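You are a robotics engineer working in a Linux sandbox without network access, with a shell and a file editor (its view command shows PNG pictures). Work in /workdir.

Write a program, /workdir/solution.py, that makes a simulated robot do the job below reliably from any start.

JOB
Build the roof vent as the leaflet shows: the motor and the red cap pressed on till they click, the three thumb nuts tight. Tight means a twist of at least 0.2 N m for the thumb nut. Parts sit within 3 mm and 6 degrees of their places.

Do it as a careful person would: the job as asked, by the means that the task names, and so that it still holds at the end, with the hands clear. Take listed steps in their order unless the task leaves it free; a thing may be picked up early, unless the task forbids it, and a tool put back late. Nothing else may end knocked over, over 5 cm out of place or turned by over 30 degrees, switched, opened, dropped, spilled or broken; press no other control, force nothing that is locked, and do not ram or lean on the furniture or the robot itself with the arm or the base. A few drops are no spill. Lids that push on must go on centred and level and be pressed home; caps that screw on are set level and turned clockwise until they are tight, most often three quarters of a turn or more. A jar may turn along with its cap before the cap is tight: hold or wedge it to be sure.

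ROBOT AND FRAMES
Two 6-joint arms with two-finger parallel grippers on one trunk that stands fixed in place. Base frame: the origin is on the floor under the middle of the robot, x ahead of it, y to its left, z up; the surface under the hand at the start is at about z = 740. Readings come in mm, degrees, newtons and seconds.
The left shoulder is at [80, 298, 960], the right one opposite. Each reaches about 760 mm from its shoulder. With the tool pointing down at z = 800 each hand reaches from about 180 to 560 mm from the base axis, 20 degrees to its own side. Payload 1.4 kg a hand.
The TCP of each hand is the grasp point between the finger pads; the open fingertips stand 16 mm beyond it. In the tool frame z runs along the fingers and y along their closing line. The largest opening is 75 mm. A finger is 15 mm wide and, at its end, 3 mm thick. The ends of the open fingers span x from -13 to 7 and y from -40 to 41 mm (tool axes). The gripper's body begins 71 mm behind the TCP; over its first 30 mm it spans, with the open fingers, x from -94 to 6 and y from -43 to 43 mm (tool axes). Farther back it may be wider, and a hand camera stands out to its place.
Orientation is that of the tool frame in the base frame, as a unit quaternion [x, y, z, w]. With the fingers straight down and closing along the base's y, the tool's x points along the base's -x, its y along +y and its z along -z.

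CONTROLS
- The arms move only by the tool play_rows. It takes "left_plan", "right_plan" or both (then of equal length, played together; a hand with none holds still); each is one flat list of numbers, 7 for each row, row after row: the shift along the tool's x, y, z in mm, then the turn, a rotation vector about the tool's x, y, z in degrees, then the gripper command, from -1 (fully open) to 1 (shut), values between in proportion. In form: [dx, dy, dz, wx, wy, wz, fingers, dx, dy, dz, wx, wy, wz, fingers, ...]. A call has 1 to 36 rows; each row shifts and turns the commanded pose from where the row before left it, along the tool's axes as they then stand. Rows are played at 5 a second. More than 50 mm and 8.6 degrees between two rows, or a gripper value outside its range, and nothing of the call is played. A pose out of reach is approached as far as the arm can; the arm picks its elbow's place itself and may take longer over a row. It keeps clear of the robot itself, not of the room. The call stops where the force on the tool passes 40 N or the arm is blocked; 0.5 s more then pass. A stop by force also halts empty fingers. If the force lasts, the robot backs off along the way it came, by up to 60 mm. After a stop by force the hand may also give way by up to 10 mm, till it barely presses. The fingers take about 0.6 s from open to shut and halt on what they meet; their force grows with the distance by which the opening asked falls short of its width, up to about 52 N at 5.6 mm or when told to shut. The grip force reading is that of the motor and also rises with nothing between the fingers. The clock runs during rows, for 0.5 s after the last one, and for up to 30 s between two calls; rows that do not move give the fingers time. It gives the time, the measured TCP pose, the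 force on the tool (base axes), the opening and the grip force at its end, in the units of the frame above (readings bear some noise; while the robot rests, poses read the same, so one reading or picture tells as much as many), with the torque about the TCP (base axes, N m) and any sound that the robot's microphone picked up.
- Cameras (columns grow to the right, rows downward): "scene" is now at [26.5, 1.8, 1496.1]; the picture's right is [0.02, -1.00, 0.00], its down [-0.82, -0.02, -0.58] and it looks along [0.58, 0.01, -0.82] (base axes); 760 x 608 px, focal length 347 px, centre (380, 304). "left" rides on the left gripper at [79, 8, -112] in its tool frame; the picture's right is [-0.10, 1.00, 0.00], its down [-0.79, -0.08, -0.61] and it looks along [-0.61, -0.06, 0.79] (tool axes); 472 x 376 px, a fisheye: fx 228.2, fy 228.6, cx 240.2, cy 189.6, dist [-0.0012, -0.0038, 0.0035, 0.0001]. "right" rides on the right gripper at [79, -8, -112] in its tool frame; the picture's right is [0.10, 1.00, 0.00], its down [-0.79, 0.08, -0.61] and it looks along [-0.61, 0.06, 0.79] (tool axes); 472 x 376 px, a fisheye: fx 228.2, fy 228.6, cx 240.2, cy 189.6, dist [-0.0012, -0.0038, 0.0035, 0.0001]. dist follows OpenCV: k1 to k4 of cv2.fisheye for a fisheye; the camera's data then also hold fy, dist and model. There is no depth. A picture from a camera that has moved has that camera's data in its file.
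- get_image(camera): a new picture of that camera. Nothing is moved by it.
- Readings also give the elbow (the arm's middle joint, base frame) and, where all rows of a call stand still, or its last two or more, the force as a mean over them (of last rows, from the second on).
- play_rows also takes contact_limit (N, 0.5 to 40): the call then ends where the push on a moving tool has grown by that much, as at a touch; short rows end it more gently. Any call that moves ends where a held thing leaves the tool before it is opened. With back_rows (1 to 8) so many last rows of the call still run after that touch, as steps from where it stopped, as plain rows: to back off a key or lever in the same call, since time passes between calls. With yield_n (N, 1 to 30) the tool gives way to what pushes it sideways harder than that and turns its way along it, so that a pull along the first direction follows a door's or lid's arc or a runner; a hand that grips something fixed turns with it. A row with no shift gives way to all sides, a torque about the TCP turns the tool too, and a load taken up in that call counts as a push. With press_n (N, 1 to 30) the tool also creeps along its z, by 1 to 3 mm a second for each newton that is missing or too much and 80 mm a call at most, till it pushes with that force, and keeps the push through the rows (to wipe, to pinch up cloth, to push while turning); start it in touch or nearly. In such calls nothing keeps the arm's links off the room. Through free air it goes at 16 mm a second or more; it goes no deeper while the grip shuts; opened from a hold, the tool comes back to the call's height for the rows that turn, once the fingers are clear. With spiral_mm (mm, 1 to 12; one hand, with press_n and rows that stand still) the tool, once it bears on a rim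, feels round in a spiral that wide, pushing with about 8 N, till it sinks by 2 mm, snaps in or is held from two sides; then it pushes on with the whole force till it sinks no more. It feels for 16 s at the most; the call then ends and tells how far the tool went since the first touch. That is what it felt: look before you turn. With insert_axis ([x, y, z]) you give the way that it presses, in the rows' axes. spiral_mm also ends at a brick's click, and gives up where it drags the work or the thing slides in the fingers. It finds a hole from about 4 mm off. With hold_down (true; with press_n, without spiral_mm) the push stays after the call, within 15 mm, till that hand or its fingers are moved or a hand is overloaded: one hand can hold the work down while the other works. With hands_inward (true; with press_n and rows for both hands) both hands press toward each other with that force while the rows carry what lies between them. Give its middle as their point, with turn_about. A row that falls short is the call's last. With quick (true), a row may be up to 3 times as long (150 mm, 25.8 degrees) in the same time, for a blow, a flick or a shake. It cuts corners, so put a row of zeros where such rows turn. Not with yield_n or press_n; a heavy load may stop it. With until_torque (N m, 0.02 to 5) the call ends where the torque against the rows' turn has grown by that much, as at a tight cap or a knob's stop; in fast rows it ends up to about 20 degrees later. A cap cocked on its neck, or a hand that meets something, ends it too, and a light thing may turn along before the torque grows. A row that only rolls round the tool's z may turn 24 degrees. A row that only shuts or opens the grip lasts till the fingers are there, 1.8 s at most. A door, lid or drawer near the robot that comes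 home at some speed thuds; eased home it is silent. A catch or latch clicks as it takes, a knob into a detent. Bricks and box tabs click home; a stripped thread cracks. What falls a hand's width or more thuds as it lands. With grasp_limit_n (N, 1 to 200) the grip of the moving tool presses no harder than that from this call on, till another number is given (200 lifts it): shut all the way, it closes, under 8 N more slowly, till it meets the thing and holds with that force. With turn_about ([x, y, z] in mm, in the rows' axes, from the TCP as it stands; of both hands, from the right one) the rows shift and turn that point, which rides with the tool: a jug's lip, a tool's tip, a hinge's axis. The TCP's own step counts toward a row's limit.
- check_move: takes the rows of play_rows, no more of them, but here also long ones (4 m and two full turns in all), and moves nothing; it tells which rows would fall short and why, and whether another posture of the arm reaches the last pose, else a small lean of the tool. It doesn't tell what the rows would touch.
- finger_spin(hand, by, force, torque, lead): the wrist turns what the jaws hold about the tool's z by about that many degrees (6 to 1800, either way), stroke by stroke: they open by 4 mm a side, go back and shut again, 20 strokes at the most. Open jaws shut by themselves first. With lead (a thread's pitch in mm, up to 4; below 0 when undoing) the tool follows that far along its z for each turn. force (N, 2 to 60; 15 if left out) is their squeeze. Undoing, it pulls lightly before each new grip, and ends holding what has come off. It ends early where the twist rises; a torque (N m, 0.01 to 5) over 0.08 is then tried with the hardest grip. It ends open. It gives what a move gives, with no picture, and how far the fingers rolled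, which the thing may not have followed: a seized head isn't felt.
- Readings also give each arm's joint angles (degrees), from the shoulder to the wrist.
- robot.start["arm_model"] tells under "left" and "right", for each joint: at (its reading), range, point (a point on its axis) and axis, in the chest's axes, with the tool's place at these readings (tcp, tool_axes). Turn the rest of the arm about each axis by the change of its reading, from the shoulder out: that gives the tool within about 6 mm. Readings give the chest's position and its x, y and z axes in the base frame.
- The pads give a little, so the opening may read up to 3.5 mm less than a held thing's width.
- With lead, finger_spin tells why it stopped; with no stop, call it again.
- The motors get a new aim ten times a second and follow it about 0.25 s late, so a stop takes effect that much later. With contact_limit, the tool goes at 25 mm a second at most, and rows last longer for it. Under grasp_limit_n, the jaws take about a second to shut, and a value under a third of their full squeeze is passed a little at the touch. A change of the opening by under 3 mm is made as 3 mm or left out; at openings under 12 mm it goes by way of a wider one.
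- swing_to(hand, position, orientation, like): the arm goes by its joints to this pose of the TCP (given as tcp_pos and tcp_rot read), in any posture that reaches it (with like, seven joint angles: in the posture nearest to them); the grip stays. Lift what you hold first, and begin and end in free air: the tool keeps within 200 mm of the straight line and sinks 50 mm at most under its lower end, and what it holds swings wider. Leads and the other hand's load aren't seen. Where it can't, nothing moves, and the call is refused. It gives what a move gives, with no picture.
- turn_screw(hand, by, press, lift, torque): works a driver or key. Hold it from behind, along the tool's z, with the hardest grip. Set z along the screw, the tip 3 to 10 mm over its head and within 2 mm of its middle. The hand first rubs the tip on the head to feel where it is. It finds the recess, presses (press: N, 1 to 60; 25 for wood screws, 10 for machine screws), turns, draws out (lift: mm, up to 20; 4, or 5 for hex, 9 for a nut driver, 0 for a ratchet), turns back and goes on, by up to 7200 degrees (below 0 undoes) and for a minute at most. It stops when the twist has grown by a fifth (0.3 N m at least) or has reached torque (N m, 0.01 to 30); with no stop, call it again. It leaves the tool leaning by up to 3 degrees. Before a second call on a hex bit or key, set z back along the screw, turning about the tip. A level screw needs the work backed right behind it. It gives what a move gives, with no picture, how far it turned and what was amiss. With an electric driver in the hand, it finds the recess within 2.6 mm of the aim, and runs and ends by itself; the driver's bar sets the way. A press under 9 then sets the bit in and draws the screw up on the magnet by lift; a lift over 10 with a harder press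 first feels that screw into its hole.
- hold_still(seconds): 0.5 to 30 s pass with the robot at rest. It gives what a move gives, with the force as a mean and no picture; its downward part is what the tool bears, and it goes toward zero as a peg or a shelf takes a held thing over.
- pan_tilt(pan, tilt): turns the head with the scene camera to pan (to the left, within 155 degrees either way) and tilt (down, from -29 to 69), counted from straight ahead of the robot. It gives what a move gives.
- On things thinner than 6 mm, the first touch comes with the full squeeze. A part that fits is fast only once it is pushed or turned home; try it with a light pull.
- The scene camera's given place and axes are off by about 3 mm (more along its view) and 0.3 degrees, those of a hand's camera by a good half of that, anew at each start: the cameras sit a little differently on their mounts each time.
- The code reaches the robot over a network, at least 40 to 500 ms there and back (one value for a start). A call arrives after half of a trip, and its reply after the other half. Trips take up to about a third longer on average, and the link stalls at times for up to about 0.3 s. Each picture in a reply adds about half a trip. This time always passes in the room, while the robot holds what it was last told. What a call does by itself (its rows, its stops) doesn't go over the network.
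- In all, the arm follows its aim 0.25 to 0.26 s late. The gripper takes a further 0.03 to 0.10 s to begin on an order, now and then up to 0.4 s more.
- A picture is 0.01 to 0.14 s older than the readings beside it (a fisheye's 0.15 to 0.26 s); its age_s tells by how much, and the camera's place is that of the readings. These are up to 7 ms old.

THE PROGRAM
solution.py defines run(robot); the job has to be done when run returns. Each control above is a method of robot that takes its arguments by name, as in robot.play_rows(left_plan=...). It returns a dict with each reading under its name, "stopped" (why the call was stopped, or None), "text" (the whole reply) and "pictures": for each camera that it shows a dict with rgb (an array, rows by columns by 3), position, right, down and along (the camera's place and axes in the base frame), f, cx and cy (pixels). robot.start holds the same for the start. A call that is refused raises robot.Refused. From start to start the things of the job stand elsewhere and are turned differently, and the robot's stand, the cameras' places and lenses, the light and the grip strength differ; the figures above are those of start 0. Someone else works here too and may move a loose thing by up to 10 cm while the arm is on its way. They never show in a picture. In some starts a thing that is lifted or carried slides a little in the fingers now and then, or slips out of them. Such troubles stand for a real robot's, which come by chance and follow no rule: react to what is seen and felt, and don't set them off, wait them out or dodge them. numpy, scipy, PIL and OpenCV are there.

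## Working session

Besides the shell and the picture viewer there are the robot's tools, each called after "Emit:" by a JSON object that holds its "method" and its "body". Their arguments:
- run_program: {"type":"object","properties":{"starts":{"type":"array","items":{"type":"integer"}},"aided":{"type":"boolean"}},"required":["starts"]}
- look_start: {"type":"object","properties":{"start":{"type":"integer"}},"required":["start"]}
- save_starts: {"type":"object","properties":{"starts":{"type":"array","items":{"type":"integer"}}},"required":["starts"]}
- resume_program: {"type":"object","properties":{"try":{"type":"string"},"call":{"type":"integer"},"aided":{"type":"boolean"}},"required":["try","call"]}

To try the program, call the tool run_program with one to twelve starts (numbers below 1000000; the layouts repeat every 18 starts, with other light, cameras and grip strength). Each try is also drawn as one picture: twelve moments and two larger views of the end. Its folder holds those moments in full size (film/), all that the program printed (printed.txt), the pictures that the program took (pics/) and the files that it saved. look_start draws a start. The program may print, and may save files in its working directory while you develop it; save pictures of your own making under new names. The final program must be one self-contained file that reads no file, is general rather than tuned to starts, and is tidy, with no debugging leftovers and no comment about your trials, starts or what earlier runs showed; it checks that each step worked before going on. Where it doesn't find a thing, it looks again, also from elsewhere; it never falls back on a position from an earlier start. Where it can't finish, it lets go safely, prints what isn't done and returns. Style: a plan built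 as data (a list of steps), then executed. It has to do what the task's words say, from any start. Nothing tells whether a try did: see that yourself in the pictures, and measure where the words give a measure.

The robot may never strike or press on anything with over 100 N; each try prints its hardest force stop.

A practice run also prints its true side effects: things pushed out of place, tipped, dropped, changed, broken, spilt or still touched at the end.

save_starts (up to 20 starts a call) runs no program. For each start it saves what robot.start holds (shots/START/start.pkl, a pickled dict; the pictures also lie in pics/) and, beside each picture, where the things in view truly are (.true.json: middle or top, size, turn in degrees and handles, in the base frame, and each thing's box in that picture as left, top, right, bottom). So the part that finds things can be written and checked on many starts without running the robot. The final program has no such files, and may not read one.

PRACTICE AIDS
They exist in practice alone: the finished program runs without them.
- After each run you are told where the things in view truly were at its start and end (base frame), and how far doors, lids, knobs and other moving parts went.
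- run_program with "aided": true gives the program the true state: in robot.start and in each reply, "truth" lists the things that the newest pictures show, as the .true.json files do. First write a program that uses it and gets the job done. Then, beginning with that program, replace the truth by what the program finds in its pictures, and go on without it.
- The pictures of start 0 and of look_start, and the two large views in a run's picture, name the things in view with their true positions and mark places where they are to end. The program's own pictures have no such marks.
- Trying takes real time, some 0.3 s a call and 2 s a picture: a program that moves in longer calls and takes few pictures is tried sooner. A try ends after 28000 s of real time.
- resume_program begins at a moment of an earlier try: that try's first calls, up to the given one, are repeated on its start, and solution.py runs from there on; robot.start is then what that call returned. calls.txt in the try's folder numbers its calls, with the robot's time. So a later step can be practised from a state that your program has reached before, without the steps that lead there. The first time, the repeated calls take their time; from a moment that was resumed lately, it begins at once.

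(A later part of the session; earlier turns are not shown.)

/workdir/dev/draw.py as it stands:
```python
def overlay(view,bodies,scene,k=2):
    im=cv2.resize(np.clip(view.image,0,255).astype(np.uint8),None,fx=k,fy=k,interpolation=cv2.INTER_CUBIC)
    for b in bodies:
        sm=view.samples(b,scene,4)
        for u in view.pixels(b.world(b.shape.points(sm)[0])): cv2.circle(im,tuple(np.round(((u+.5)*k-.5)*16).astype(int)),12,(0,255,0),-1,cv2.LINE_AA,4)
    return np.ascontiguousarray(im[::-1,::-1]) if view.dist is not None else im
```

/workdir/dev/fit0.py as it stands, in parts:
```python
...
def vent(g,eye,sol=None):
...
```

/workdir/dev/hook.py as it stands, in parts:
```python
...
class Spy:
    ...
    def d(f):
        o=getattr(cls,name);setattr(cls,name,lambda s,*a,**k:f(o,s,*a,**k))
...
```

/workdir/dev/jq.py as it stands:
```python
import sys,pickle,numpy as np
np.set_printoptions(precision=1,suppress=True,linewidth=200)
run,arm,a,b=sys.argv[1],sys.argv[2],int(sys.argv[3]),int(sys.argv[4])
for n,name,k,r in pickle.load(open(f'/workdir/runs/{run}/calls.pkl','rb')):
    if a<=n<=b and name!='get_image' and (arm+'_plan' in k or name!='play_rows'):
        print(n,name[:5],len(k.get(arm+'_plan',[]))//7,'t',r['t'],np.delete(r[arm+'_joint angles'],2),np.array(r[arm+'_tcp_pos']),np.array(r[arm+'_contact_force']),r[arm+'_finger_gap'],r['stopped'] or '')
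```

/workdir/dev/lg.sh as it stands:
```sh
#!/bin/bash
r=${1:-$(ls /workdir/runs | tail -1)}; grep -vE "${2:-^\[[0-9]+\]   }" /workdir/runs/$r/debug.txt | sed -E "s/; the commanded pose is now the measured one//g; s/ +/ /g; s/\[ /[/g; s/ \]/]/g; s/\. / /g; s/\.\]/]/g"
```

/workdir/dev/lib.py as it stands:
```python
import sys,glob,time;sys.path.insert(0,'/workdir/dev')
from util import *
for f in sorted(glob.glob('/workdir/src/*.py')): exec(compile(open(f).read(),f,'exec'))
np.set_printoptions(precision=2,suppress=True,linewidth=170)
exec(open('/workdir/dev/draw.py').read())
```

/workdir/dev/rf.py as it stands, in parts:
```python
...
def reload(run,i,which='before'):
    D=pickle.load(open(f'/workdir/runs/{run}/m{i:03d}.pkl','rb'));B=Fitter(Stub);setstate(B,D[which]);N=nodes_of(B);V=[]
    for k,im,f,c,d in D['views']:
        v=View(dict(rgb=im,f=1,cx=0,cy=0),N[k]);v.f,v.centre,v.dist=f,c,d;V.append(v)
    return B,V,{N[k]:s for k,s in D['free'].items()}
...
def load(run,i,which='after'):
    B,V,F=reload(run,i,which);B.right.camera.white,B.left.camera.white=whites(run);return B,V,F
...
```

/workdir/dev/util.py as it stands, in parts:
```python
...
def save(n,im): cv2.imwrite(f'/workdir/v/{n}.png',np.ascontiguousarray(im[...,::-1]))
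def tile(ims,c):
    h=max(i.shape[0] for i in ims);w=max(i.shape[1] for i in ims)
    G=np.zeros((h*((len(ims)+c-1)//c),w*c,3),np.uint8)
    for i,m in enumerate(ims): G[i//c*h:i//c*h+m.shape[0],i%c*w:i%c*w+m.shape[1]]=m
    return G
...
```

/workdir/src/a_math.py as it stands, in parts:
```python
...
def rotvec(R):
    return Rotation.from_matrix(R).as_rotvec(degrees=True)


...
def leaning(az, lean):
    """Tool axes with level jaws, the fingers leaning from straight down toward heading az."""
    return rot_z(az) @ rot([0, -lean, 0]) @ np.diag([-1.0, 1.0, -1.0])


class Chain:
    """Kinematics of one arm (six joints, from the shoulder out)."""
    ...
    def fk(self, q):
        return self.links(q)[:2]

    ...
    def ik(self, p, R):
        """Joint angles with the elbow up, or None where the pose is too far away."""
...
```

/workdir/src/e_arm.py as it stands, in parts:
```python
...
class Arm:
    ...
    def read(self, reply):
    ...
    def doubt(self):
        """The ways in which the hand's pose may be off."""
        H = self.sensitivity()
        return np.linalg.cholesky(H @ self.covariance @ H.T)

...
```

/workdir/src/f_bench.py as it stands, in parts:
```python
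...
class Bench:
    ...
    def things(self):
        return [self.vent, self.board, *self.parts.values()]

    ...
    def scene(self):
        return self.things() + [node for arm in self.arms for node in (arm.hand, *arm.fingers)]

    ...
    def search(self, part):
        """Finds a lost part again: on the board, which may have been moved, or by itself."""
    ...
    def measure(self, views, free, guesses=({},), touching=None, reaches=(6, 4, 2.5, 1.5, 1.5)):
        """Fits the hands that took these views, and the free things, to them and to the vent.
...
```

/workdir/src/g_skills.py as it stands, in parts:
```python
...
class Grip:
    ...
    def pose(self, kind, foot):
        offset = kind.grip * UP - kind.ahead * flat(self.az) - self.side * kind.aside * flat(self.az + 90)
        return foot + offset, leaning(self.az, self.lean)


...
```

View /workdir/runs/025_start114/film.png

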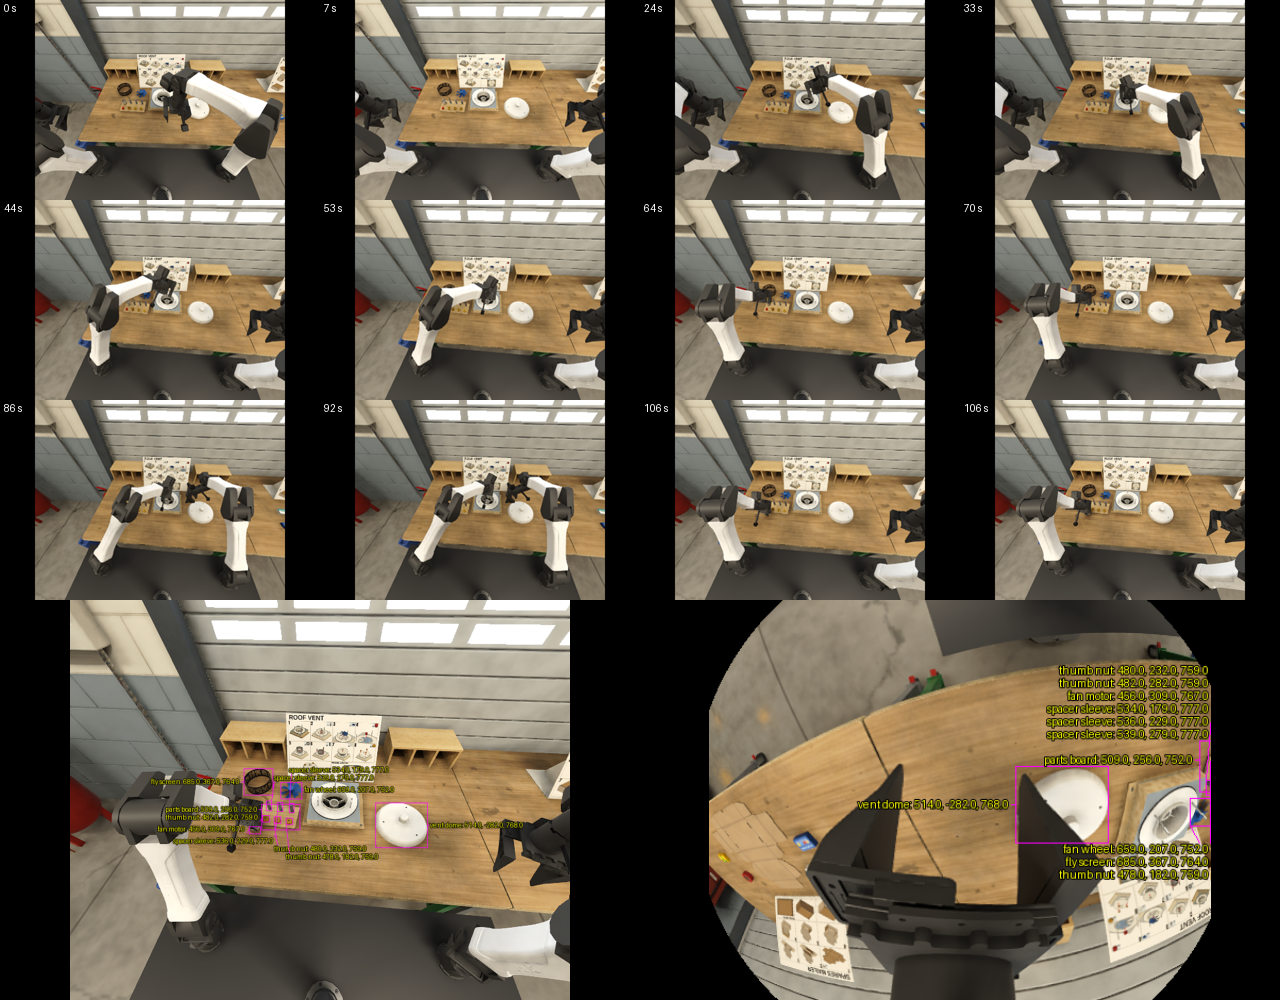

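View /workdir/v/a.png

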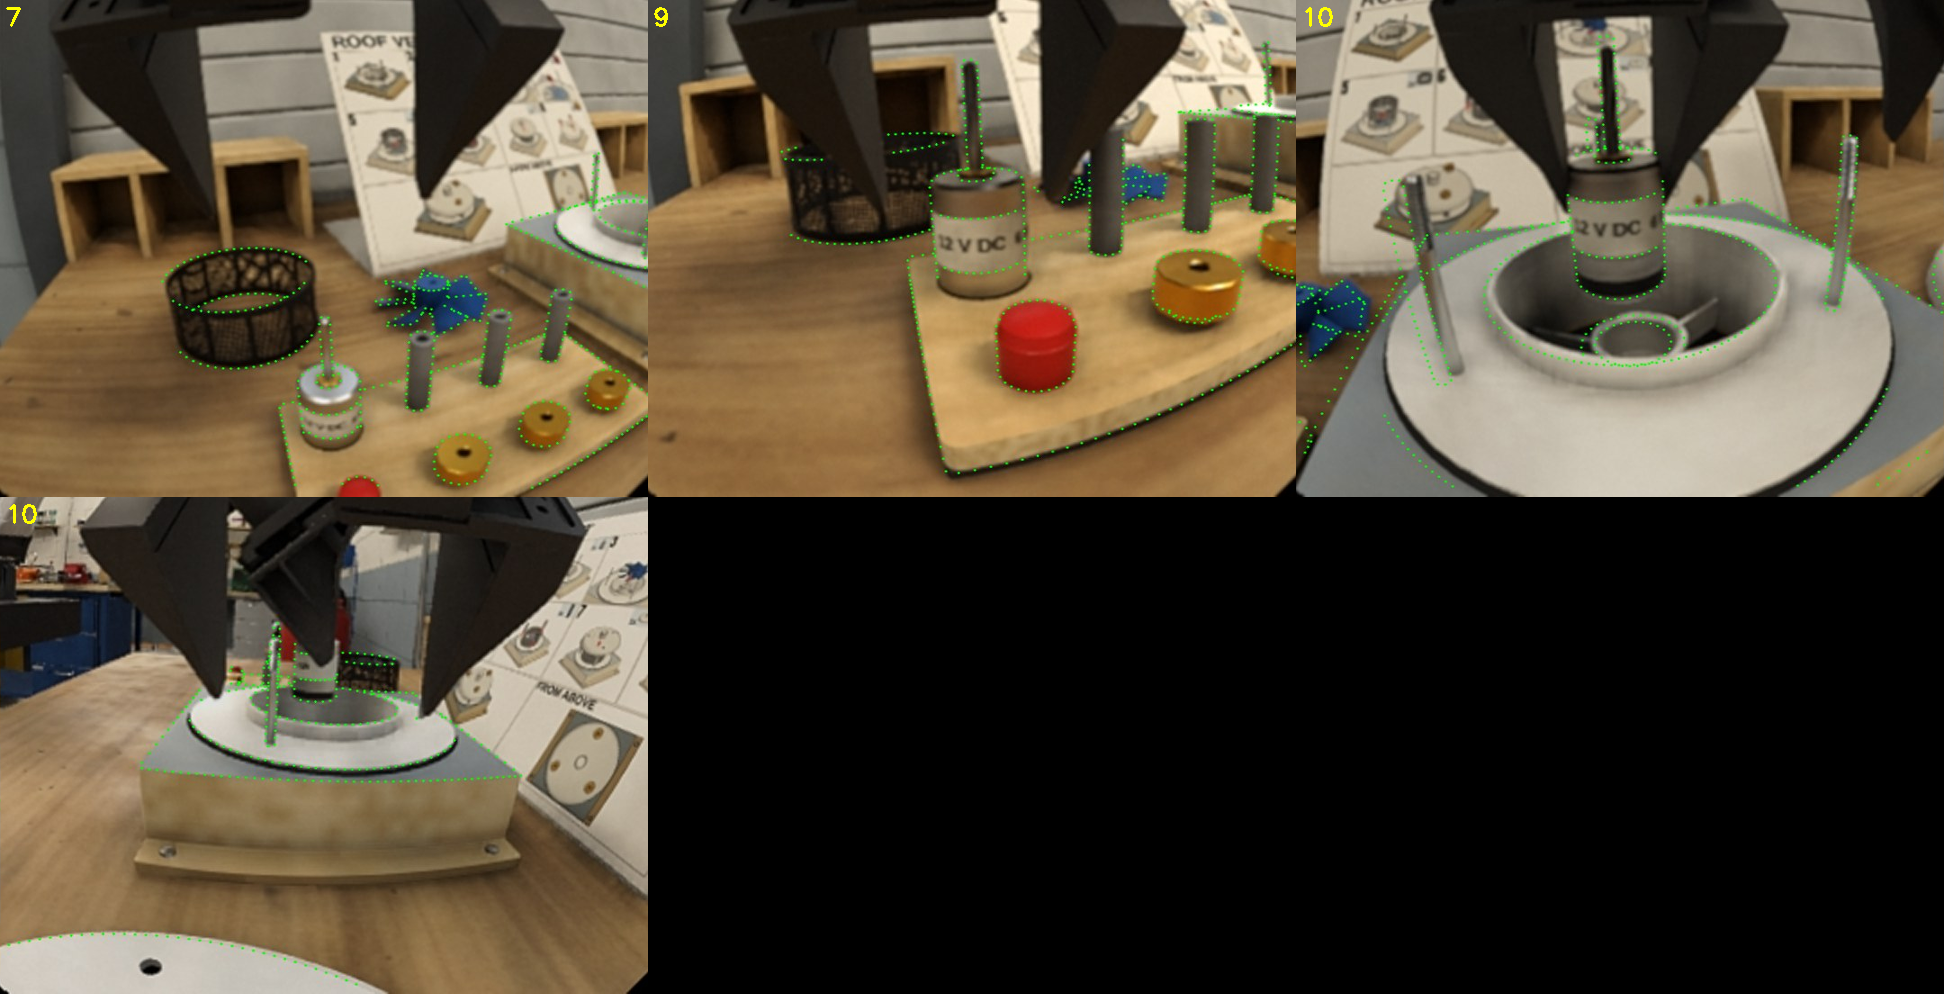

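```bash
cd /workdir && cat dev/rf.py dev/ev2.py; dev/lg.sh 025_start114 | head -24 | cut -c1-200
```

```text
exec(open('/workdir/dev/lib.py').read())
h=open('/workdir/dev/hook.py').read();exec(h[h.index('def nodes_of'):h.index('def snap')]);_S={'n':0}
class Stub:
    start=pickle.load(open('/workdir/shots/0/start.pkl','rb'))
def reload(run,i,which='before'):
    D=pickle.load(open(f'/workdir/runs/{run}/m{i:03d}.pkl','rb'));B=Fitter(Stub);setstate(B,D[which]);N=nodes_of(B);V=[]
    for k,im,f,c,d in D['views']:
        v=View(dict(rgb=im,f=1,cx=0,cy=0),N[k]);v.f,v.centre,v.dist=f,c,d;V.append(v)
    return B,V,{N[k]:s for k,s in D['free'].items()}
def crop(v,B,X,w=50,k=6,bodies=None):
    im=overlay(v,bodies or B.things(),B.scene(),k);u=(np.array(v.image.shape[1::-1])-1-v.pixels(X)) if v.dist is not None else v.pixels(X);u=(u.clip(0,np.array(v.image.shape[1::-1])-1)*k).astype(int);W=w*k
    return np.pad(im,((W,W),(W,W),(0,0)))[u[1]:u[1]+2*W,u[0]:u[0]+2*W]
import re,functools
@functools.cache
def whites(run):
    out=[]
    for i in (1,4):
        B,V,F=reload(run,i,'after');V[0].balance(B.vent.world(ring(88,FLANGE)));out.append(V[0].node.white)
    return out
def load(run,i,which='after'):
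    B,V,F=reload(run,i,which);B.right.camera.white,B.left.camera.white=whites(run);return B,V,F
def cases(pattern='024_start1*'):
    """(run,i,stage,part,clean): clean until the step's first SLID or RECOVER"""
    for run in sorted(glob.glob('/workdir/runs/'+pattern)):
        run=run.split('/')[-1];L=open(f'/workdir/runs/{run}/debug.txt').read().split('\n');part=None;k=0
        for j,l in enumerate(L):
            if ' STEP ' in l: part=l.split('STEP ')[1];clean=True;k=0
            if 'RECOVER' in l or 'SLID' in L[min(j+1,len(L)-1)]: clean=False
            m=re.search(r'\] M(\d+) ',l)
            if m and part:
                nxt=' '.join(L[j+1:j+3]);stage='sight' if 'sight' in L[j+1] or 'SLID' in L[j+1] else 'inspect' if 'INSPECT' in L[j+1] else f'pick{k}';k+=1
                yield run,int(m[1]),stage,part,clean and not (run.endswith('104') and int(m[1])>34)
def hitmap(f,B,m,size=320,w=None):
    ims=[]
    for mt,miss in zip(f.matches,f.misses()):
        v,body,X=mt[:3]
        if body is not m: continue
        uv=v.pixels(body.world(X));c=(uv.min(0)+uv.max(0))/2;h=w or np.ptp(uv,axis=0).max()/2+8;k=size/2/h
        im=cv2.warpAffine(v.image.clip(0,255).astype(np.uint8),np.array([[k,0,size/2-k*c[0]],[0,k,size/2-k*c[1]]]),(size,size),flags=cv2.INTER_CUBIC)
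        for u,t,ms,s in zip(uv,mt[3],miss,mt[5]):
            P=lambda u:tuple(np.round(((u-c)*k+size/2)*16).astype(int))
            cv2.circle(im,P(u),30,(0,80,255) if s==0 else (0,255,0) if abs(ms)<.8 else (255,0,0),-1,cv2.LINE_AA,4)
            if s>0 and abs(ms)>.8: cv2.line(im,P(u),P(t),(255,0,0),1,cv2.LINE_AA,4)
        ims.append(cv2.putText(np.ascontiguousarray(im[::-1,::-1]),f'{f.share[m]:.2f}',(4,18),0,.6,(255,255,0),2))
    return ims
exec(open('/workdir/dev/rf.py').read())
import collections
plan={s.part:s for s in build_plan()};T=collections.defaultdict(list);what=sys.argv[1]
om=Bench.measure
def mm(B,views,free,guesses=({},),*a,**k):
    global last
    f=om(B,views,free,guesses,*a,**k);last=(f,len(guesses));return f
Bench.measure=mm
for run,i,stage,part,clean in cases():
    if not stage.startswith(what) or (len(sys.argv)>2 and part.split()[0] not in sys.argv[2:]): continue
    txt=open(f'/workdir/runs/{run}/debug.txt').read();pre=txt[:txt.index(f'] M{i} ')].rsplit(' STEP ',1)[1]
    if 'RECOVER' in pre or 'SLID' in ''.join(pre.split('\n')[:-2]) or (what=='sight' and 'SLID' in pre): continue
    A0,_,_=load(run,i,'after');ref=A0.parts[part].pose()[0]
    B,V,F=load(run,i,'before' if what!='inspect' else 'after');m=B.parts[part];st=plan[part]
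    for v in V:
        for A in B.arms:
            if A.camera is v.node: A.picture=lambda v=v:v
    A=next(a for a in B.arms if a.camera is V[0].node);t=time.time();err=''
    try:
        if what=='sight': B.sight(A,touching='wiggle' in pre.split('\n')[-2])
        elif what=='inspect': B.inspect(A,st)
        else: B.spot(A,m,*((40,.45) if stage=='pick0' else (12,.25)))
    except Trouble as e: err=str(e)
    d=m.pose()[0]-ref;T[part.split()[0],stage].append((last[0].share[m],norm(d),last[1],time.time()-t,B.height(st)))
    if err or norm(d)>1.8: print(run[-3:],i,part,stage,d.round(1),'h',B.height(st).round(1),f'{last[0].share[m]:.2f}',last[1],err)
for k in sorted(T):
    a=np.array(T[k]);print(k,len(a),'share',np.percentile(a[:,0],[0,10,50]),'diff',np.percentile(a[:,1],[50,90]),'guesses',a[:,2].mean().round(2),'t',a[:,3].mean().round(1),np.percentile(a[:,4],[0,50,100]) if what=='inspect' else '')
[4] SURVEY vent base [584 -9 740] 0 0.61
[4] SURVEY parts board [511 249 740] -92 0.58
[4] SURVEY wheel [663 199 740] 18 0.53
[4] SURVEY screen [688 361 740] 2 0.96
[4] SURVEY dome [518 -295 740] -12 0.82
[5] SEEN leaflet [833 26 873] yaw -89.0 tilt 0
[6] M1 r[2.3 -9.9 1][0.8 0.2 0.7] vent 0.92/470 
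[8] M2 r[1.4 -2.3 -0][-0.1 0.2 -0] vent 0.90/462 
[10] M3 r[0.6 0.5 -1][0.1 0 0.2] vent 0.93/502 
[13] M4 l[-6.9 -11 0.3][1.9 -1 5.4] vent 0.92/416 
[15] M5 l[-1.2 1.8 2.3][0.1 0 0.1] vent 0.91/463 
[17] M6 l[-1.1 0.1 -1.7][-0.1 0 -0] vent 0.95/507 
[17] STEP motor
[17] SNAP motor t 53.0
[17] grips [(-9, 43, 1), (-43, 43, 1)]
[19] M7 l[-1.9 -2.8 0.9][-0.4 -0.1 -0.2] motor[0.2 0.3 0.1][-0 0 0] 0.62/84 parts board[2 -2.7 0][0 0 -0.2] 0.96/94 vent 0.85/257 g2
[19] grips [(-9, 43, 1), (-7, 43, 1)]
[21] M8 l[-1.3 -1.5 0.6][-0.2 -0 -0.1] motor[-0.2 0.5 0.2][0.2 0.2 0] 0.63/121 parts board[0.3 -0.3 0][0 0 0.1] 0.95/123 vent 0.74/206 g2
[23] M9 l[-0.3 0 0.7][-0.1 -0.1 0] motor[-0.6 0 0.1][0.4 0.4 -0] 0.68/137 parts board[0.3 -0.6 0][0 0 -0] 0.92/118 vent 0.89/139 g2
[25] jaws (0, 50, 7) gap 30.8 grip 45.5 F [1 0 1]
[30] M10 l[-1.1 0.7 -3.1][0.7 0.2 -0.2] r[1.7 0.5 1.4][-0.1 -0.1 -0.2] motor[0.5 0.2 -3.5][1.1 -3.8 -0.9] 0.75/188 vent 0.60/818 g2
[30] SLID [0.5 0.2 -3.5] [1.1 -3.8 -0.9]
[30] sight foot [-6.6 4.3 67.6] ax [-0.05 0.01] F [1 -1 -1] gap 30.8 TRUE [571 9 108] y-89 t1 f65
[30] present foot [-6.6 4.3 67.6] ax [-0.05 0.01] F [1 -1 -1] gap 30.8 
```

```bash
cd /workdir && cat dev/lib.py dev/draw.py; grep -hE "\] M[0-9]+ " runs/025_start1*/debug.txt | wc -l; for s in runs/025_start1*; do grep -E "\] M[0-9]+ " $s/debug.txt | sed -E "s/ +/ /g" | python -c "
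import sys,re
for l in sys.stdin:
    m=re.search(r'vent ([\d.]+)/(\d+)',l)
    if float(m[1])<.75 and int(m[2])>90: print('$s'[-3:],l[:190].strip())
"; done
```

```text
import sys,glob,time;sys.path.insert(0,'/workdir/dev')
from util import *
for f in sorted(glob.glob('/workdir/src/*.py')): exec(compile(open(f).read(),f,'exec'))
np.set_printoptions(precision=2,suppress=True,linewidth=170)
exec(open('/workdir/dev/draw.py').read())
def overlay(view,bodies,scene,k=2):
    im=cv2.resize(np.clip(view.image,0,255).astype(np.uint8),None,fx=k,fy=k,interpolation=cv2.INTER_CUBIC)
    for b in bodies:
        sm=view.samples(b,scene,4)
        for u in view.pixels(b.world(b.shape.points(sm)[0])): cv2.circle(im,tuple(np.round(((u+.5)*k-.5)*16).astype(int)),12,(0,255,0),-1,cv2.LINE_AA,4)
    return np.ascontiguousarray(im[::-1,::-1]) if view.dist is not None else im
1124
112 [152] M40 l[-0.3 -0.2 -0.3][-0. 0. -0.1] sleeve 0[ 0.3 -0.2 0. ][ 0. 0. -0.] 0.79/61 parts board[0.4 0.5 0. ][0. 0. 0.2] 0.79/95 vent 0.63/169 g2
113 [23] M9 l[0.8 0.2 0.6][ 0.1 -0.2 0.1] motor[-0.1 0.2 0.1][ 0.1 -0. 0. ] 0.68/137 parts board[0.8 0. 0. ][ 0. 0. -0.] 0.85/118 vent 0.71/136 g2
113 [133] M38 l[ 1.6 -0.7 1.2][-0.6 -0.5 0.3] sleeve 0[0.3 0. 0.3][-0.2 -0.5 0. ] 0.78/63 parts board[ 1.9 -1.7 0. ][0. 0. 0.6] 0.28/69 vent 0.53/110 g2
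114 [21] M8 l[-1.3 -1.5 0.6][-0.2 -0. -0.1] motor[-0.2 0.5 0.2][0.2 0.2 0. ] 0.63/121 parts board[ 0.3 -0.3 0. ][0. 0. 0.1] 0.95/123 vent 0.74/206 g2
114 [30] M10 l[-1.1 0.7 -3.1][ 0.7 0.2 -0.2] r[1.7 0.5 1.4][-0.1 -0.1 -0.2] motor[ 0.5 0.2 -3.5][ 1.1 -3.8 -0.9] 0.75/188 vent 0.60/818 g2
115 [97] M25 l[1.5 0.1 0.4][ 0. -0.2 -0. ] cap[ 0.1 -0.3 -0.3][ 0.1 0.1 -0. ] 0.82/28 parts board[-0.5 0.2 0. ][ 0. 0. -0.] 0.77/88 vent 0.39/123 g2
115 [181] M47 l[ 0.1 -0. 0. ][-0. -0. -0.] sleeve 1[ 0.1 -0.1 -0. ][ 0.1 -0. -0. ] 0.98/61 parts board[-0.3 -0.1 0. ][0. 0. 0.] 0.98/121 vent 0.74/117 g2
116 [88] M24 l[0.6 0.1 0.1][ 0.1 -0.1 -0. ] cap[ 0.2 -0.3 -0.4][0.2 0. 0. ] 0.81/26 parts board[0.4 0. 0. ][ 0. 0. -0.1] 0.42/104 vent 0.34/97 g2
116 [185] M44 l[ 0.7 -0. 0.2][-0.1 -0.2 0.1] sleeve 0[ 0.3 -0.2 0.1][-0. 0. -0.] 0.97/60 parts board[ 1. -0.3 0. ][0. 0. 0.3] 0.80/100 vent 0.59/203 g2
116 [240] M57 l[ 0.6 -1.2 0.1][-0.1 -0.1 -0.1] sleeve 2[ 0.3 -0.1 -0. ][-0. 0.1 0. ] 0.74/35 parts board[-0.4 0.5 0. ][ 0. 0. -0.2] 1.00/86 vent 0.69/127 g2
116 [242] M58 l[ 0.2 -0. 0.1][-0. -0. 0.] sleeve 2[-0.1 -0.2 -0. ][ 0. -0.1 0. ] 0.87/52 parts board[0. 0.1 0. ][ 0. 0. -0.] 0.96/116 vent 0.74/105 g2
118 [137] M37 l[0.4 0.2 0. ][-0. -0. 0.1] sleeve 0[0.2 0.2 0.1][-0. 0. -0.] 0.88/67 parts board[ 0.9 -0.5 0. ][0. 0. 0.2] 0.82/89 vent 0.64/149 g2
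119 [82] M24 l[ 0.5 0.1 -0.2][ 0. -0.1 0. ] cap[ 0.2 -0.3 -0.4][ 0.1 0. -0. ] 0.81/26 parts board[ 0.4 -0.1 0. ][ 0. 0. -0.3] 0.83/88 vent 0.37/109 g2
120 [57] M16 l[0.3 0.1 0.4][-0.1 -0.1 0. ] wheel[ 0.6 -1. 0. ][0. 0. 0.3] 0.52/269 vent 0.59/213 g2
120 [59] M17 l[0.9 0.3 0.4][-0.1 -0.1 0.1] wheel[ 0.9 -0.7 0. ][ 0. 0. -0.3] 0.55/276 vent 0.55/220 g2
120 [147] M40 l[-0. -0.7 0.3][-0.1 -0.1 -0.1] sleeve 0[ 0.3 -0.1 0. ][-0. 0. 0.] 0.79/61 parts board[0.9 0.1 0. ][0. 0. 0.3] 0.82/89 vent 0.64/192 g2
121 [57] M16 l[ 0.4 -0.4 0.4][ 0.1 -0.2 -0.2] wheel[1.2 0.3 0. ][ 0. 0. -0.1] 0.52/273 vent 0.71/207 g2
121 [85] M23 l[ 0.7 0.1 -0.5][-0.1 -0.1 0.1] cap[ 0. -0.5 -0.2][0.1 0.1 0. ] 1.00/25 parts board[ 0.3 -0.4 0. ][ 0. 0. -0.1] 0.87/98 vent 0.55/108 g2
121 [87] M24 l[ 0.7 0.3 -0.4][-0.1 -0. 0.1] cap[-0.1 -0.1 -0. ][-0. 0. 0.] 0.94/17 parts board[ 0.8 -0.8 0. ][0. 0. 0.] 0.83/82 vent 0.40/139 g2
122 [141] M38 l[ 0.1 0.5 -0. ][0.1 0. 0.1] sleeve 0[ 0.1 0. -0.2][ 0. 0.1 -0. ] 0.92/62 parts board[-0.5 0.1 0. ][ 0. 0. -0.] 0.31/72 vent 0.73/121 g2
123 [55] M16 l[ 0.7 -0.6 1.1][-0.1 -0.2 -0.1] wheel[ 0.1 -0.2 0. ][ 0. 0. -0.2] 0.57/277 vent 0.60/236 g2
123 [57] M17 l[0.3 0.1 0. ][ 0. -0. -0.] wheel[-0.1 -0.2 0. ][0. 0. 0.4] 0.62/274 vent 0.70/148 g2
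123 [95] M24 l[-0.1 -0.1 0.8][-0.2 -0.2 -0. ] cap[ 0. -0.6 -0.3][ 0.1 0. -0. ] 0.96/25 parts board[-1.8 0.4 0. ][0. 0. 0.1] 0.77/139 vent 0.72/98 g2
123 [97] M25 l[ 0.8 0.2 -0.2][-0. -0.1 0.1] cap[-0.2 -0.3 -0.3][ 0.1 -0.1 -0. ] 0.89/27 parts board[ 0.3 -0.3 0. ][ 0. 0. -0.2] 0.79/117 vent 0.36/133 g2
```

```bash
cd /workdir && cat > /tmp/t.py <<'E'
exec(open('/workdir/dev/rf.py').read())
B,V,F=reload('025_start114',10,'before')
ims=[overlay(V[0],B.things(),B.scene())[200:,110:830]]
A=B.left;print(A.q,A.terms,np.sqrt(np.diag(A.doubt()@A.doubt().T)))
p,R=A.hand.pose()
f=B.measure(V[:1],{},reaches=(14,10,8,6,4,2.5,1.5,1.5));print(f.share[B.vent],A.hand.p-p,rotvec(A.hand.R@R.T))
ims.append(overlay(V[0],B.things(),B.scene())[200:,110:830])
save('a',tile(ims,2))
E
python /tmp/t.py; python dev/jq.py 025_start114 left 10 27
```

```text
[ 31.72  63.36  45.41  39.73 106.3   15.62] [  0.33  -1.83   1.33  -7.99  -0.05   4.38  -0.54  -0.25   0.94  -0.02   0.06  -0.03  -0.01  -0.02  -0.02   0.    -0.     0.    -0.    -0.     0.   -25.04  -1.92   1.28
   0.45   0.06  -0.48] [1.34 1.69 2.2  0.32 0.3  0.32]
0.8721804511278195 [-5.71  4.85 -1.51] [0.22 0.25 0.42]
12 play_ 21 t 43.8 [30.6 38.4 68.8 37.2 90.3  0.4] [525.   25.7 930.3] [-0.4  2.6 -0.9] 75.2 
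14 play_ 14 t 48.2 [ 15.2  36.3  84.1  27.3  57.3 -36.9] [534.6 100.5 889.3] [ 2.1 -0.5  1.2] 75.2 
16 play_ 17 t 53.0 [ 35.8  44.6  68.9  34.1 110.9  19. ] [528.3  18.7 884.8] [-0.9 -0.2  0.5] 75.2 
18 play_ 17 t 59.1 [ -6.5  22.5 104.3  19.   79.5 -15.8] [511.7 332.8 882.9] [-0.3  0.4 -0.4] 75.2 
20 play_ 9 t 64.0 [ -5.6  34.9 107.    3.6  80.3 -15.3] [530.1 329.8 799.6] [-0.3  0.3  0. ] 75.2 
22 play_ 7 t 67.8 [ -5.6  41.1 104.3   0.2  80.7 -15.3] [542.4 331.7 769.5] [ 0.2 -0.3 -0.9] 58.0 
24 play_ 2 t 70.4 [ -5.7  41.7 104.4   0.1  79.9 -15.3] [539.7 329.8 764.5] [1.2 0.7 0.2] 58.0 
25 play_ 7 t 72.5 [ -5.8  41.7 104.3   0.1  79.8 -15.3] [539.8 330.1 764.6] [0.9 0.2 0.8] 30.8 
26 play_ 7 t 74.7 [ -5.7  38.2 102.9   5.5  79.8 -15.3] [539.7 330.3 790.9] [ 1.9 -0.3 -0.5] 30.8 
27 play_ 22 t 80.2 [ 31.7  63.5  45.3  39.8 106.3  15.7] [584.8  17.2 832.2] [ 0.9 -1.3 -1.3] 30.8 
```

View /workdir/v/a.png

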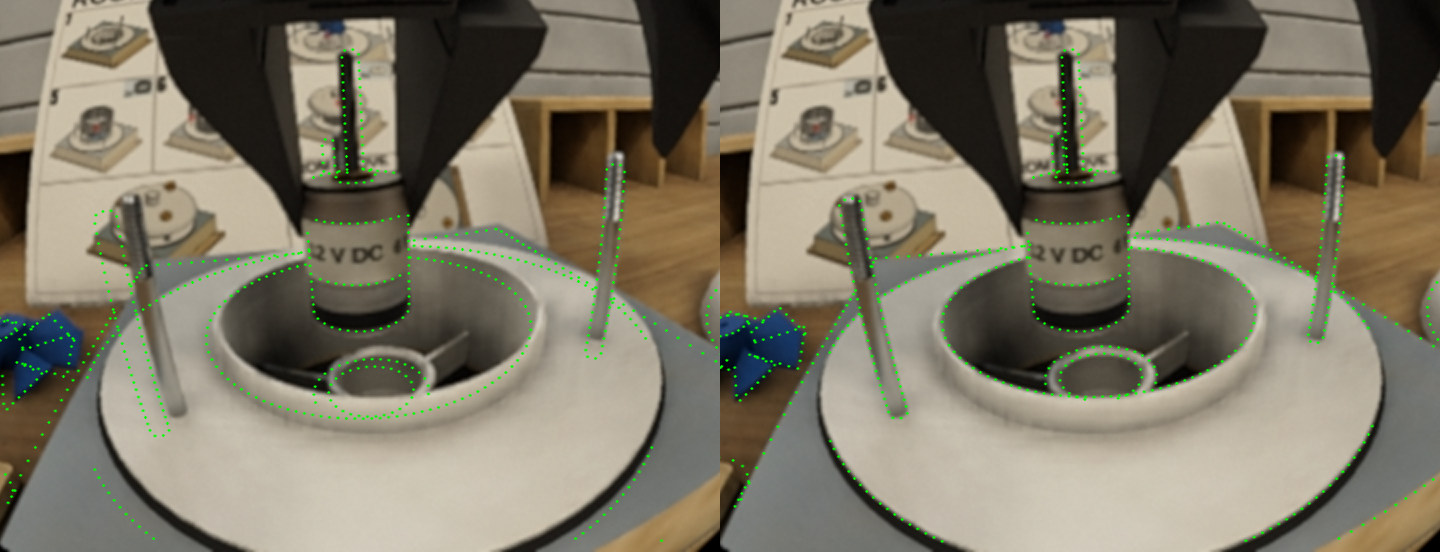

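```bash
cd /workdir && cat > /tmp/t.py <<'E'
exec(open('/workdir/dev/rf.py').read())
for s in range(112,124):
    run=f'025_start{s}'
    L=pickle.load(open(f'/workdir/runs/{run}/calls.pkl','rb'))
    r=L[0][3];ms={}
    for side,a in((1,'left'),(-1,'right')):
        C=Chain(side);m=[]
        for n,name,k,r in L[:200]:
            if a+'_tcp_pos' in r:
                q=np.delete(r[a+'_joint angles'],2);m.append(r[a+'_tcp_pos']-C.fk(q)[0])
        ms[a]=np.mean(m,0),np.std(m,0)
    n=len(glob.glob(f'/workdir/runs/{run}/m*.pkl'));B,V,F=reload(run,n,'after')
    print(s,L[0][3].get('chest position'),*ms['left'],*ms['right'])
    for A in B.arms: print('    ',A.terms[:9].round(1),A.terms[21:].round(1))
E
python /tmp/t.py
```

```text
112 [-0.1, -0.0, 960.0] [-0.01 -0.04  0.03] [0.26 0.28 0.34] [-0.   -0.16  0.01] [0.24 0.28 0.26]
     [-0.5 -1.2  0.3  1.9 -0.8 -1.1 -0.7 -0.4  0.1] [ 9.5  0.8 -0.4  1.8 -0.9  1.3]
     [ 0.5 -0.4 -1.1 -1.3  1.5  2.8 -1.  -0.4 -0.6] [-5.3 -1.8  2.8  1.  -0.  -0.9]
113 [-0.1, -0.2, 960.0] [-0.    0.02  0.01] [0.24 0.29 0.33] [-0.05  0.03 -0.01] [0.2  0.24 0.28]
     [ 0.4 -0.6 -0.6  0.6  0.7  2.  -0.5 -0.  -0.8] [ 7.5  1.6 -1.4  0.1 -0.6 -0.6]
     [-0.5 -0.8 -0.9  1.3 -1.3  1.3 -1.1 -0.7 -0.2] [ 8.9 -4.5  1.4 -0.2 -0.4  0.3]
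114 [0.1, 0.1, 960.1] [ 0.01 -0.07  0.02] [0.26 0.24 0.32] [-0.01 -0.05 -0.07] [0.2  0.18 0.25]
     [ 0.4 -2.2  1.5 -7.9  0.   4.3 -0.8 -0.2  1.1] [-24.6  -1.9   1.1   0.5   0.   -0.5]
     [ 0.2 -0.4 -0.5 -0.  -0.3 -0.7 -0.4 -0.1 -0.3] [  4.  -12.9  -1.    0.5   0.3  -0.3]
115 [-0.0, 0.1, 960.1] [ 0.01 -0.01 -0.06] [0.26 0.27 0.35] [-0.04  0.15  0.07] [0.22 0.24 0.26]
     [ 0.3 -1.1 -0.2  0.8  0.9 -0.8 -0.8 -0.1 -0.1] [ 9.6 -1.1 -2.1  0.7  0.2 -0.8]
     [ 0.3 -2.1  0.6 -3.2  0.9  1.3 -1.2  0.6 -0.8] [-7.2 -2.1 -1.4  0.5  1.2  0.9]
116 [-0.1, 0.2, 959.9] [0.01 0.01 0.04] [0.27 0.29 0.35] [ 0.06 -0.07 -0.03] [0.21 0.24 0.35]
     [ 0.2 -0.9 -0.4  2.6  2.1 -1.4 -0.8 -0.4 -0.4] [13.2 -7.4 -1.8  1.6  0.1 -0.5]
     [ 0.4 -0.9 -0.8  1.5  0.   1.  -1.2 -1.   0.2] [13.5 -7.3  2.1  0.4 -0.4 -0.2]
117 [0.0, -0.3, 960.0] [ 0.05  0.03 -0.  ] [0.24 0.3  0.34] [-0.    0.06 -0.02] [0.18 0.27 0.28]
     [-0.1 -1.1  0.2  4.5  1.   0.3 -0.8  0.1 -0.4] [25.1 -1.7 -5.   0.3  0.   1. ]
     [-0.9 -0.4 -0.4  6.  -1.4 -0.  -0.9  0.6 -0.4] [26.6 -2.2 -3.5  0.7 -0.7  0.4]
118 [-0.1, -0.0, 960.1] [-0.02 -0.06  0.06] [0.26 0.3  0.35] [0.07 0.02 0.06] [0.21 0.32 0.32]
     [-0.3 -0.8 -0.6  2.   0.5 -2.9 -0.8  0.1 -0.1] [ 3.3 -8.3 -4.7  0.6 -0.1 -0.9]
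     [-0.2 -0.6 -0.7  1.9 -1.9  3.9 -1.  -0.6 -0.2] [  9.  -14.8   1.7   0.4  -0.1   0.1]
119 [0.1, 0.1, 959.9] [ 0.06 -0.01  0.03] [0.23 0.29 0.34] [ 0.03 -0.08 -0.05] [0.22 0.21 0.31]
     [-0.6 -1.1  0.6  3.6 -1.7 -1.  -0.8  0.1 -0.4] [18.8  3.1 -2.4  1.3  0.6  0.2]
     [ 0.4 -1.3 -1.3 -5.2  0.6 -1.2 -1.5 -1.   0.1] [-19.5   0.5   3.7  -0.1  -0.2   0.3]
120 [-0.0, -0.1, 960.2] [-0.02 -0.02 -0.  ] [0.24 0.31 0.34] [-0.06 -0.08 -0.03] [0.19 0.25 0.28]
     [-0.2 -0.7  0.3  1.3 -0.6  1.9 -0.4 -0.1 -0.5] [ 4.2 -0.7 -1.4  0.5  0.1 -0.7]
     [-0.3 -1.6 -0.3  1.8 -1.3 -1.6 -1.3 -0.7 -0.4] [ 6.9 -4.6  0.4  0.3  0.7  0.3]
121 [0.1, 0.0, 959.8] [ 0.03 -0.06  0.09] [0.24 0.29 0.32] [-0.02 -0.01  0.01] [0.2  0.28 0.32]
     [ 0.1 -1.  -0.4  1.5 -0.4 -1.4 -0.8 -0.2 -0.2] [ 2.7 -0.1 -3.8 -0.2  0.2 -1.3]
     [-0.  -0.9 -0.2  3.8  0.5  1.1 -1.1  0.2 -0.9] [10.3 -2.7 -1.4  0.8 -0.1  0.8]
122 [0.1, 0.1, 959.8] [0.05 0.01 0.05] [0.25 0.28 0.33] [-0.   -0.03  0.03] [0.17 0.24 0.21]
     [ 0.3 -0.9  0.1 -0.6  1.9  0.6 -0.6  0.  -0.3] [-2.5 -4.5 -0.4  1.2 -0.2 -0.2]
     [ 0.3 -1.3 -1.6  1.4  0.8 -1.5 -1.8 -1.  -0. ] [ 4.5 -3.3  0.8  0.7  0.5 -0.6]
123 [0.1, 0.1, 960.1] [ 0.02  0.04 -0.02] [0.19 0.28 0.3 ] [ 0.03 -0.02  0.  ] [0.18 0.23 0.25]
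     [ 0.2 -0.9  0.8  0.3  0.7 -1.8 -0.7  0.4 -0.5] [ 5.1  0.2  0.5  0.3 -0.2  0.1]
     [-0.1 -0.7  0.1  0.5 -0.1 -3.7 -0.5 -0.5 -0.3] [ 8.6  1.4  1.3  0.4  0.4 -0. ]
```

```bash
cd /workdir && cat > /tmp/t.py <<'E'
exec(open('/workdir/dev/rf.py').read())
rows=[]
for run in sorted(glob.glob('/workdir/runs/02[45]_start*')):
    run=run.split('/')[-1]
    n=len(glob.glob(f'/workdir/runs/{run}/m*.pkl'))
    try: B,V,F=reload(run,n,'after')
    except Exception as e: print(run,e);continue
    for A in B.arms:
        out=[]
        for p in ([287,272*A.side,1006],[400,200*A.side,800],[450,0,800],[550,100*A.side,780]):
            q=A.chain.ik(np.array(p,float),leaning(0,0))
            out.append(A.pose(q)[0]-p-(B.vent.p-[579.5,100*(B.vent.p[1]>50),740]) if q is not None else np.zeros(3))
        rows.append(out);print(run[-3:],A.name[0],n,A.terms[:6].round(1),A.terms[21:24].round(0),*[o.round(0) for o in out])
print(np.mean(rows,0),np.std(rows,0))
E
python /tmp/t.py
```

```text
100 l 52 [ 0.2 -1.3 -0.2  2.1  0.6 -2.7] [ 2. -9. -4.] [-3.  4.  1.] [-0.  3.  0.] [-1.  5. -1.] [0. 0. 0.]
100 r 52 [-0.1 -0.9 -0.5  2.2 -1.8  4.1] [  6. -19.  -2.] [ 1. -3.  2.] [ 3. -4.  2.] [ 2. -7.  1.] [0. 0. 0.]
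101 l 62 [ 0.  -1.2  0.4  3.6 -1.5 -1.1] [16. -1. -2.] [-3.  4.  2.] [-3.  6.  3.] [-2. 12.  1.] [0. 0. 0.]
101 r 62 [ 0.2 -0.8 -2.4 -3.7  0.6 -1.3] [-29. -10.  -4.] [-3. -1.  2.] [ 2.  4. -0.] [-7. 11. -1.] [0. 0. 0.]
102 l 143 [-0.2 -1.5  0.   1.3 -0.6  2.1] [ 5.  2. -3.] [-1.  1.  1.] [1. 2. 2.] [2. 3. 2.] [0. 0. 0.]
102 r 143 [ 0.1 -1.3 -0.8  1.6 -1.4 -1.4] [ 8. -8.  0.] [-1. -5.  4.] [ 1. -5.  4.] [-0. -8.  2.] [0. 0. 0.]
103 l 50 [-0.1 -1.2 -0.3  1.4 -0.6 -1.2] [ 6.  7. -3.] [-2.  2.  2.] [-1.  3.  2.] [-0.  5.  0.] [0. 0. 0.]
103 r 50 [ 0.1  0.  -0.2  4.   0.4  0.9] [14.  4. -1.] [-2. -4.  4.] [-2. -5.  1.] [ -1. -10.  -1.] [0. 0. 0.]
104 l 44 [ 0.5 -1.2  0.1 -0.4  1.7  0.9] [ 2. -2. -1.] [-2.  2.  2.] [-1. -0.  1.] [-2. -3. -1.] [0. 0. 0.]
104 r 44 [ 0.4 -0.1 -0.1  0.8  0.7 -1.3] [10. -4.  1.] [ 1. -4.  0.] [ 0. -4.  0.] [ 1. -4.  0.] [0. 0. 0.]
105 l 58 [ 0.1 -1.2  0.3  0.4  0.3 -1.9] [ 3.  0. -1.] [-1.  2.  0.] [-0.  2. -0.] [ 0.  2. -2.] [0. 0. 0.]
105 r 58 [ 0.  -0.7 -0.2  0.4 -0.1 -3.8] [7. 1. 2.] [ 2. -3.  3.] [ 2. -4.  3.] [ 2. -4.  1.] [0. 0. 0.]
106 l 66 [ 0.2 -1.7 -0.3  2.3  0.8 -1. ] [ 4. -0. -4.] [-4.  3.  2.] [0. 3. 2.] [1. 5. 1.] [0. 0. 0.]
106 r 66 [-0.  -0.7 -0.4  1.7 -0.1 -2.7] [ 7.  0. -1.] [ 2. -3.  2.] [ 4. -4.  2.] [ 3. -5. -1.] [0. 0. 0.]
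107 l 50 [ 1.  -1.1  0.1  3.3  1.3  3.3] [20.  9. -4.] [-1.  4.  2.] [-0.  4.  1.] [-1.  7. -0.] [0. 0. 0.]
107 r 50 [-0.1 -0.8 -0.2  4.4  0.1 -3.4] [26.  5. -4.] [ 0. -4.  1.] [ 2. -7.  2.] [  5. -13.   1.] [0. 0. 0.]
108 l 37 [-0.3 -1.1  0.3 -0.1 -1.2 -1.3] [ 2.  7. -1.] [-1. -1.  1.] [ 1. -1.  1.] [-0. -0.  1.] [0. 0. 0.]
108 r 37 [ 0.4 -0.6 -0.4  1.6  0.8 -3.6] [12.  4. -1.] [ 4. -5.  0.] [ 5. -5.  1.] [ 5. -7.  0.] [0. 0. 0.]
109 l 73 [ 0.4 -1.  -0.4 -1.1  2.1  0.3] [-1. -2.  0.] [-2.  2.  2.] [ 0. -1.  1.] [-1. -5. -1.] [0. 0. 0.]
109 r 73 [ 0.2 -1.  -0.6 -2.1  0.8  3.6] [-1. -3.  1.] [-0. -1.  3.] [2. 2. 3.] [-0.  5.  2.] [0. 0. 0.]
110 l 106 [ 0.2 -2.1  0.4  2.   1.  -0.9] [ 2. -1. -2.] [-3.  2.  2.] [-1.  2.  2.] [0. 4. 1.] [0. 0. 0.]
110 r 106 [ 0.1 -1.4 -0.4 -3.5 -0.3 -2.4] [-20.  -2.   1.] [-0. -2.  2.] [1. 1. 2.] [-3.  6.  1.] [0. 0. 0.]
111 l 54 [-0.2 -1.3 -0.4 -1.  -1.4  1.6] [-2. -1.  1.] [-2.  0.  2.] [-2. -0.  1.] [-4. -1. -0.] [0. 0. 0.]
111 r 54 [-0.3 -0.9 -1.5 -0.1 -0.8  0.2] [-1. -8. -2.] [-1.  0.  4.] [3. 2. 3.] [-1.  3.  2.] [0. 0. 0.]
112 l 183 [-0.5 -1.2  0.3  1.9 -0.8 -1.1] [ 9.  1. -0.] [-5.  1.  1.] [-3.  3.  2.] [ 0.  7. -0.] [0. 0. 0.]
112 r 183 [ 0.5 -0.4 -1.1 -1.3  1.5  2.8] [-5. -2.  3.] [ 1. -3.  5.] [2. 0. 2.] [-1.  4. -0.] [0. 0. 0.]
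113 l 129 [ 0.4 -0.6 -0.6  0.6  0.7  2. ] [ 8.  2. -1.] [-1.  2.  4.] [3. 1. 2.] [ 0. -0.  0.] [0. 0. 0.]
113 r 129 [-0.5 -0.8 -0.9  1.3 -1.3  1.3] [ 9. -4.  1.] [-2. -1.  4.] [ 0. -3.  3.] [ 0. -5.  0.] [0. 0. 0.]
114 l 10 [ 0.4 -2.2  1.5 -7.9  0.   4.3] [-25.  -2.   1.] [-7.  0. -1.] [-7. -4.  2.] [-10. -14.   0.] [0. 0. 0.]
114 r 10 [ 0.2 -0.4 -0.5 -0.  -0.3 -0.7] [  4. -13.  -1.] [ 1. -3.  2.] [ 3. -2.  1.] [-0. -1.  1.] [0. 0. 0.]
115 l 152 [ 0.3 -1.1 -0.2  0.8  0.9 -0.8] [10. -1. -2.] [-2.  2.  2.] [1. 1. 2.] [-0.  1.  1.] [0. 0. 0.]
115 r 152 [ 0.3 -2.1  0.6 -3.2  0.9  1.3] [-7. -2. -1.] [-1. -1.  1.] [2. 3. 2.] [-3. 11.  1.] [0. 0. 0.]
116 l 102 [ 0.2 -0.9 -0.4  2.6  2.1 -1.4] [13. -7. -2.] [-3.  2.  3.] [-0.  3.  2.] [ 1.  5. -0.] [0. 0. 0.]
116 r 102 [ 0.4 -0.9 -0.8  1.5  0.   1. ] [14. -7.  2.] [-0. -5.  4.] [ 1. -5.  3.] [-0. -7.  1.] [0. 0. 0.]
117 l 90 [-0.1 -1.1  0.2  4.5  1.   0.3] [25. -2. -5.] [-2.  3.  0.] [1. 5. 0.] [ 4. 11. -2.] [0. 0. 0.]
117 r 90 [-0.9 -0.4 -0.4  6.  -1.4 -0. ] [27. -2. -3.] [-4. -5.  4.] [ -2. -10.   2.] [  1. -19.   1.] [0. 0. 0.]
118 l 62 [-0.3 -0.8 -0.6  2.   0.5 -2.9] [ 3. -8. -5.] [-4.  1.  2.] [-1.  2.  1.] [-1.  4. -1.] [0. 0. 0.]
118 r 62 [-0.2 -0.6 -0.7  1.9 -1.9  3.9] [  9. -15.   2.] [ 0. -5.  4.] [ 1. -6.  3.] [ 0. -9.  2.] [0. 0. 0.]
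119 l 79 [-0.6 -1.1  0.6  3.6 -1.7 -1. ] [19.  3. -2.] [-4.  1.  1.] [-3.  5.  1.] [ 1. 11. -0.] [0. 0. 0.]
119 r 79 [ 0.4 -1.3 -1.3 -5.2  0.6 -1.2] [-19.   0.   4.] [-0. -2.  5.] [2. 3. 4.] [-6. 11.  2.] [0. 0. 0.]
120 l 129 [-0.2 -0.7  0.3  1.3 -0.6  1.9] [ 4. -1. -1.] [-1.  0.  2.] [1. 1. 2.] [2. 3. 1.] [0. 0. 0.]
120 r 129 [-0.3 -1.6 -0.3  1.8 -1.3 -1.6] [ 7. -5.  0.] [-1. -2.  4.] [ 2. -3.  4.] [ 1. -5.  2.] [0. 0. 0.]
121 l 75 [ 0.1 -1.  -0.4  1.5 -0.4 -1.4] [ 3. -0. -4.] [-2.  3.  3.] [1. 3. 3.] [0. 5. 1.] [0. 0. 0.]
121 r 75 [-0.  -0.9 -0.2  3.8  0.5  1.1] [10. -3. -1.] [-3. -2.  3.] [-1. -4.  2.] [-1. -9. -1.] [0. 0. 0.]
122 l 73 [ 0.3 -0.9  0.1 -0.6  1.9  0.6] [-3. -4. -0.] [-2.  2.  1.] [0. 0. 1.] [ 0. -2. -1.] [0. 0. 0.]
122 r 73 [ 0.3 -1.3 -1.6  1.4  0.8 -1.5] [ 4. -3.  1.] [-0. -4.  6.] [ 2. -3.  4.] [ 1. -3.  1.] [0. 0. 0.]
123 l 40 [ 0.2 -0.9  0.8  0.3  0.7 -1.8] [5. 0. 0.] [-1.  3.  1.] [0. 2. 1.] [ 0.  2. -0.] [0. 0. 0.]
123 r 40 [-0.1 -0.7  0.1  0.5 -0.1 -3.7] [9. 1. 1.] [ 1. -3.  1.] [ 2. -3.  2.] [ 3. -4.  1.] [0. 0. 0.]
[[-1.32 -0.52  2.3 ]
 [ 0.47 -0.31  1.87]
 [-0.18 -0.04  0.41]
 [ 0.    0.    0.  ]] [[1.96 2.71 1.49]
 [2.02 3.71 1.02]
 [2.61 7.18 1.01]
 [0.   0.   0.  ]]
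```

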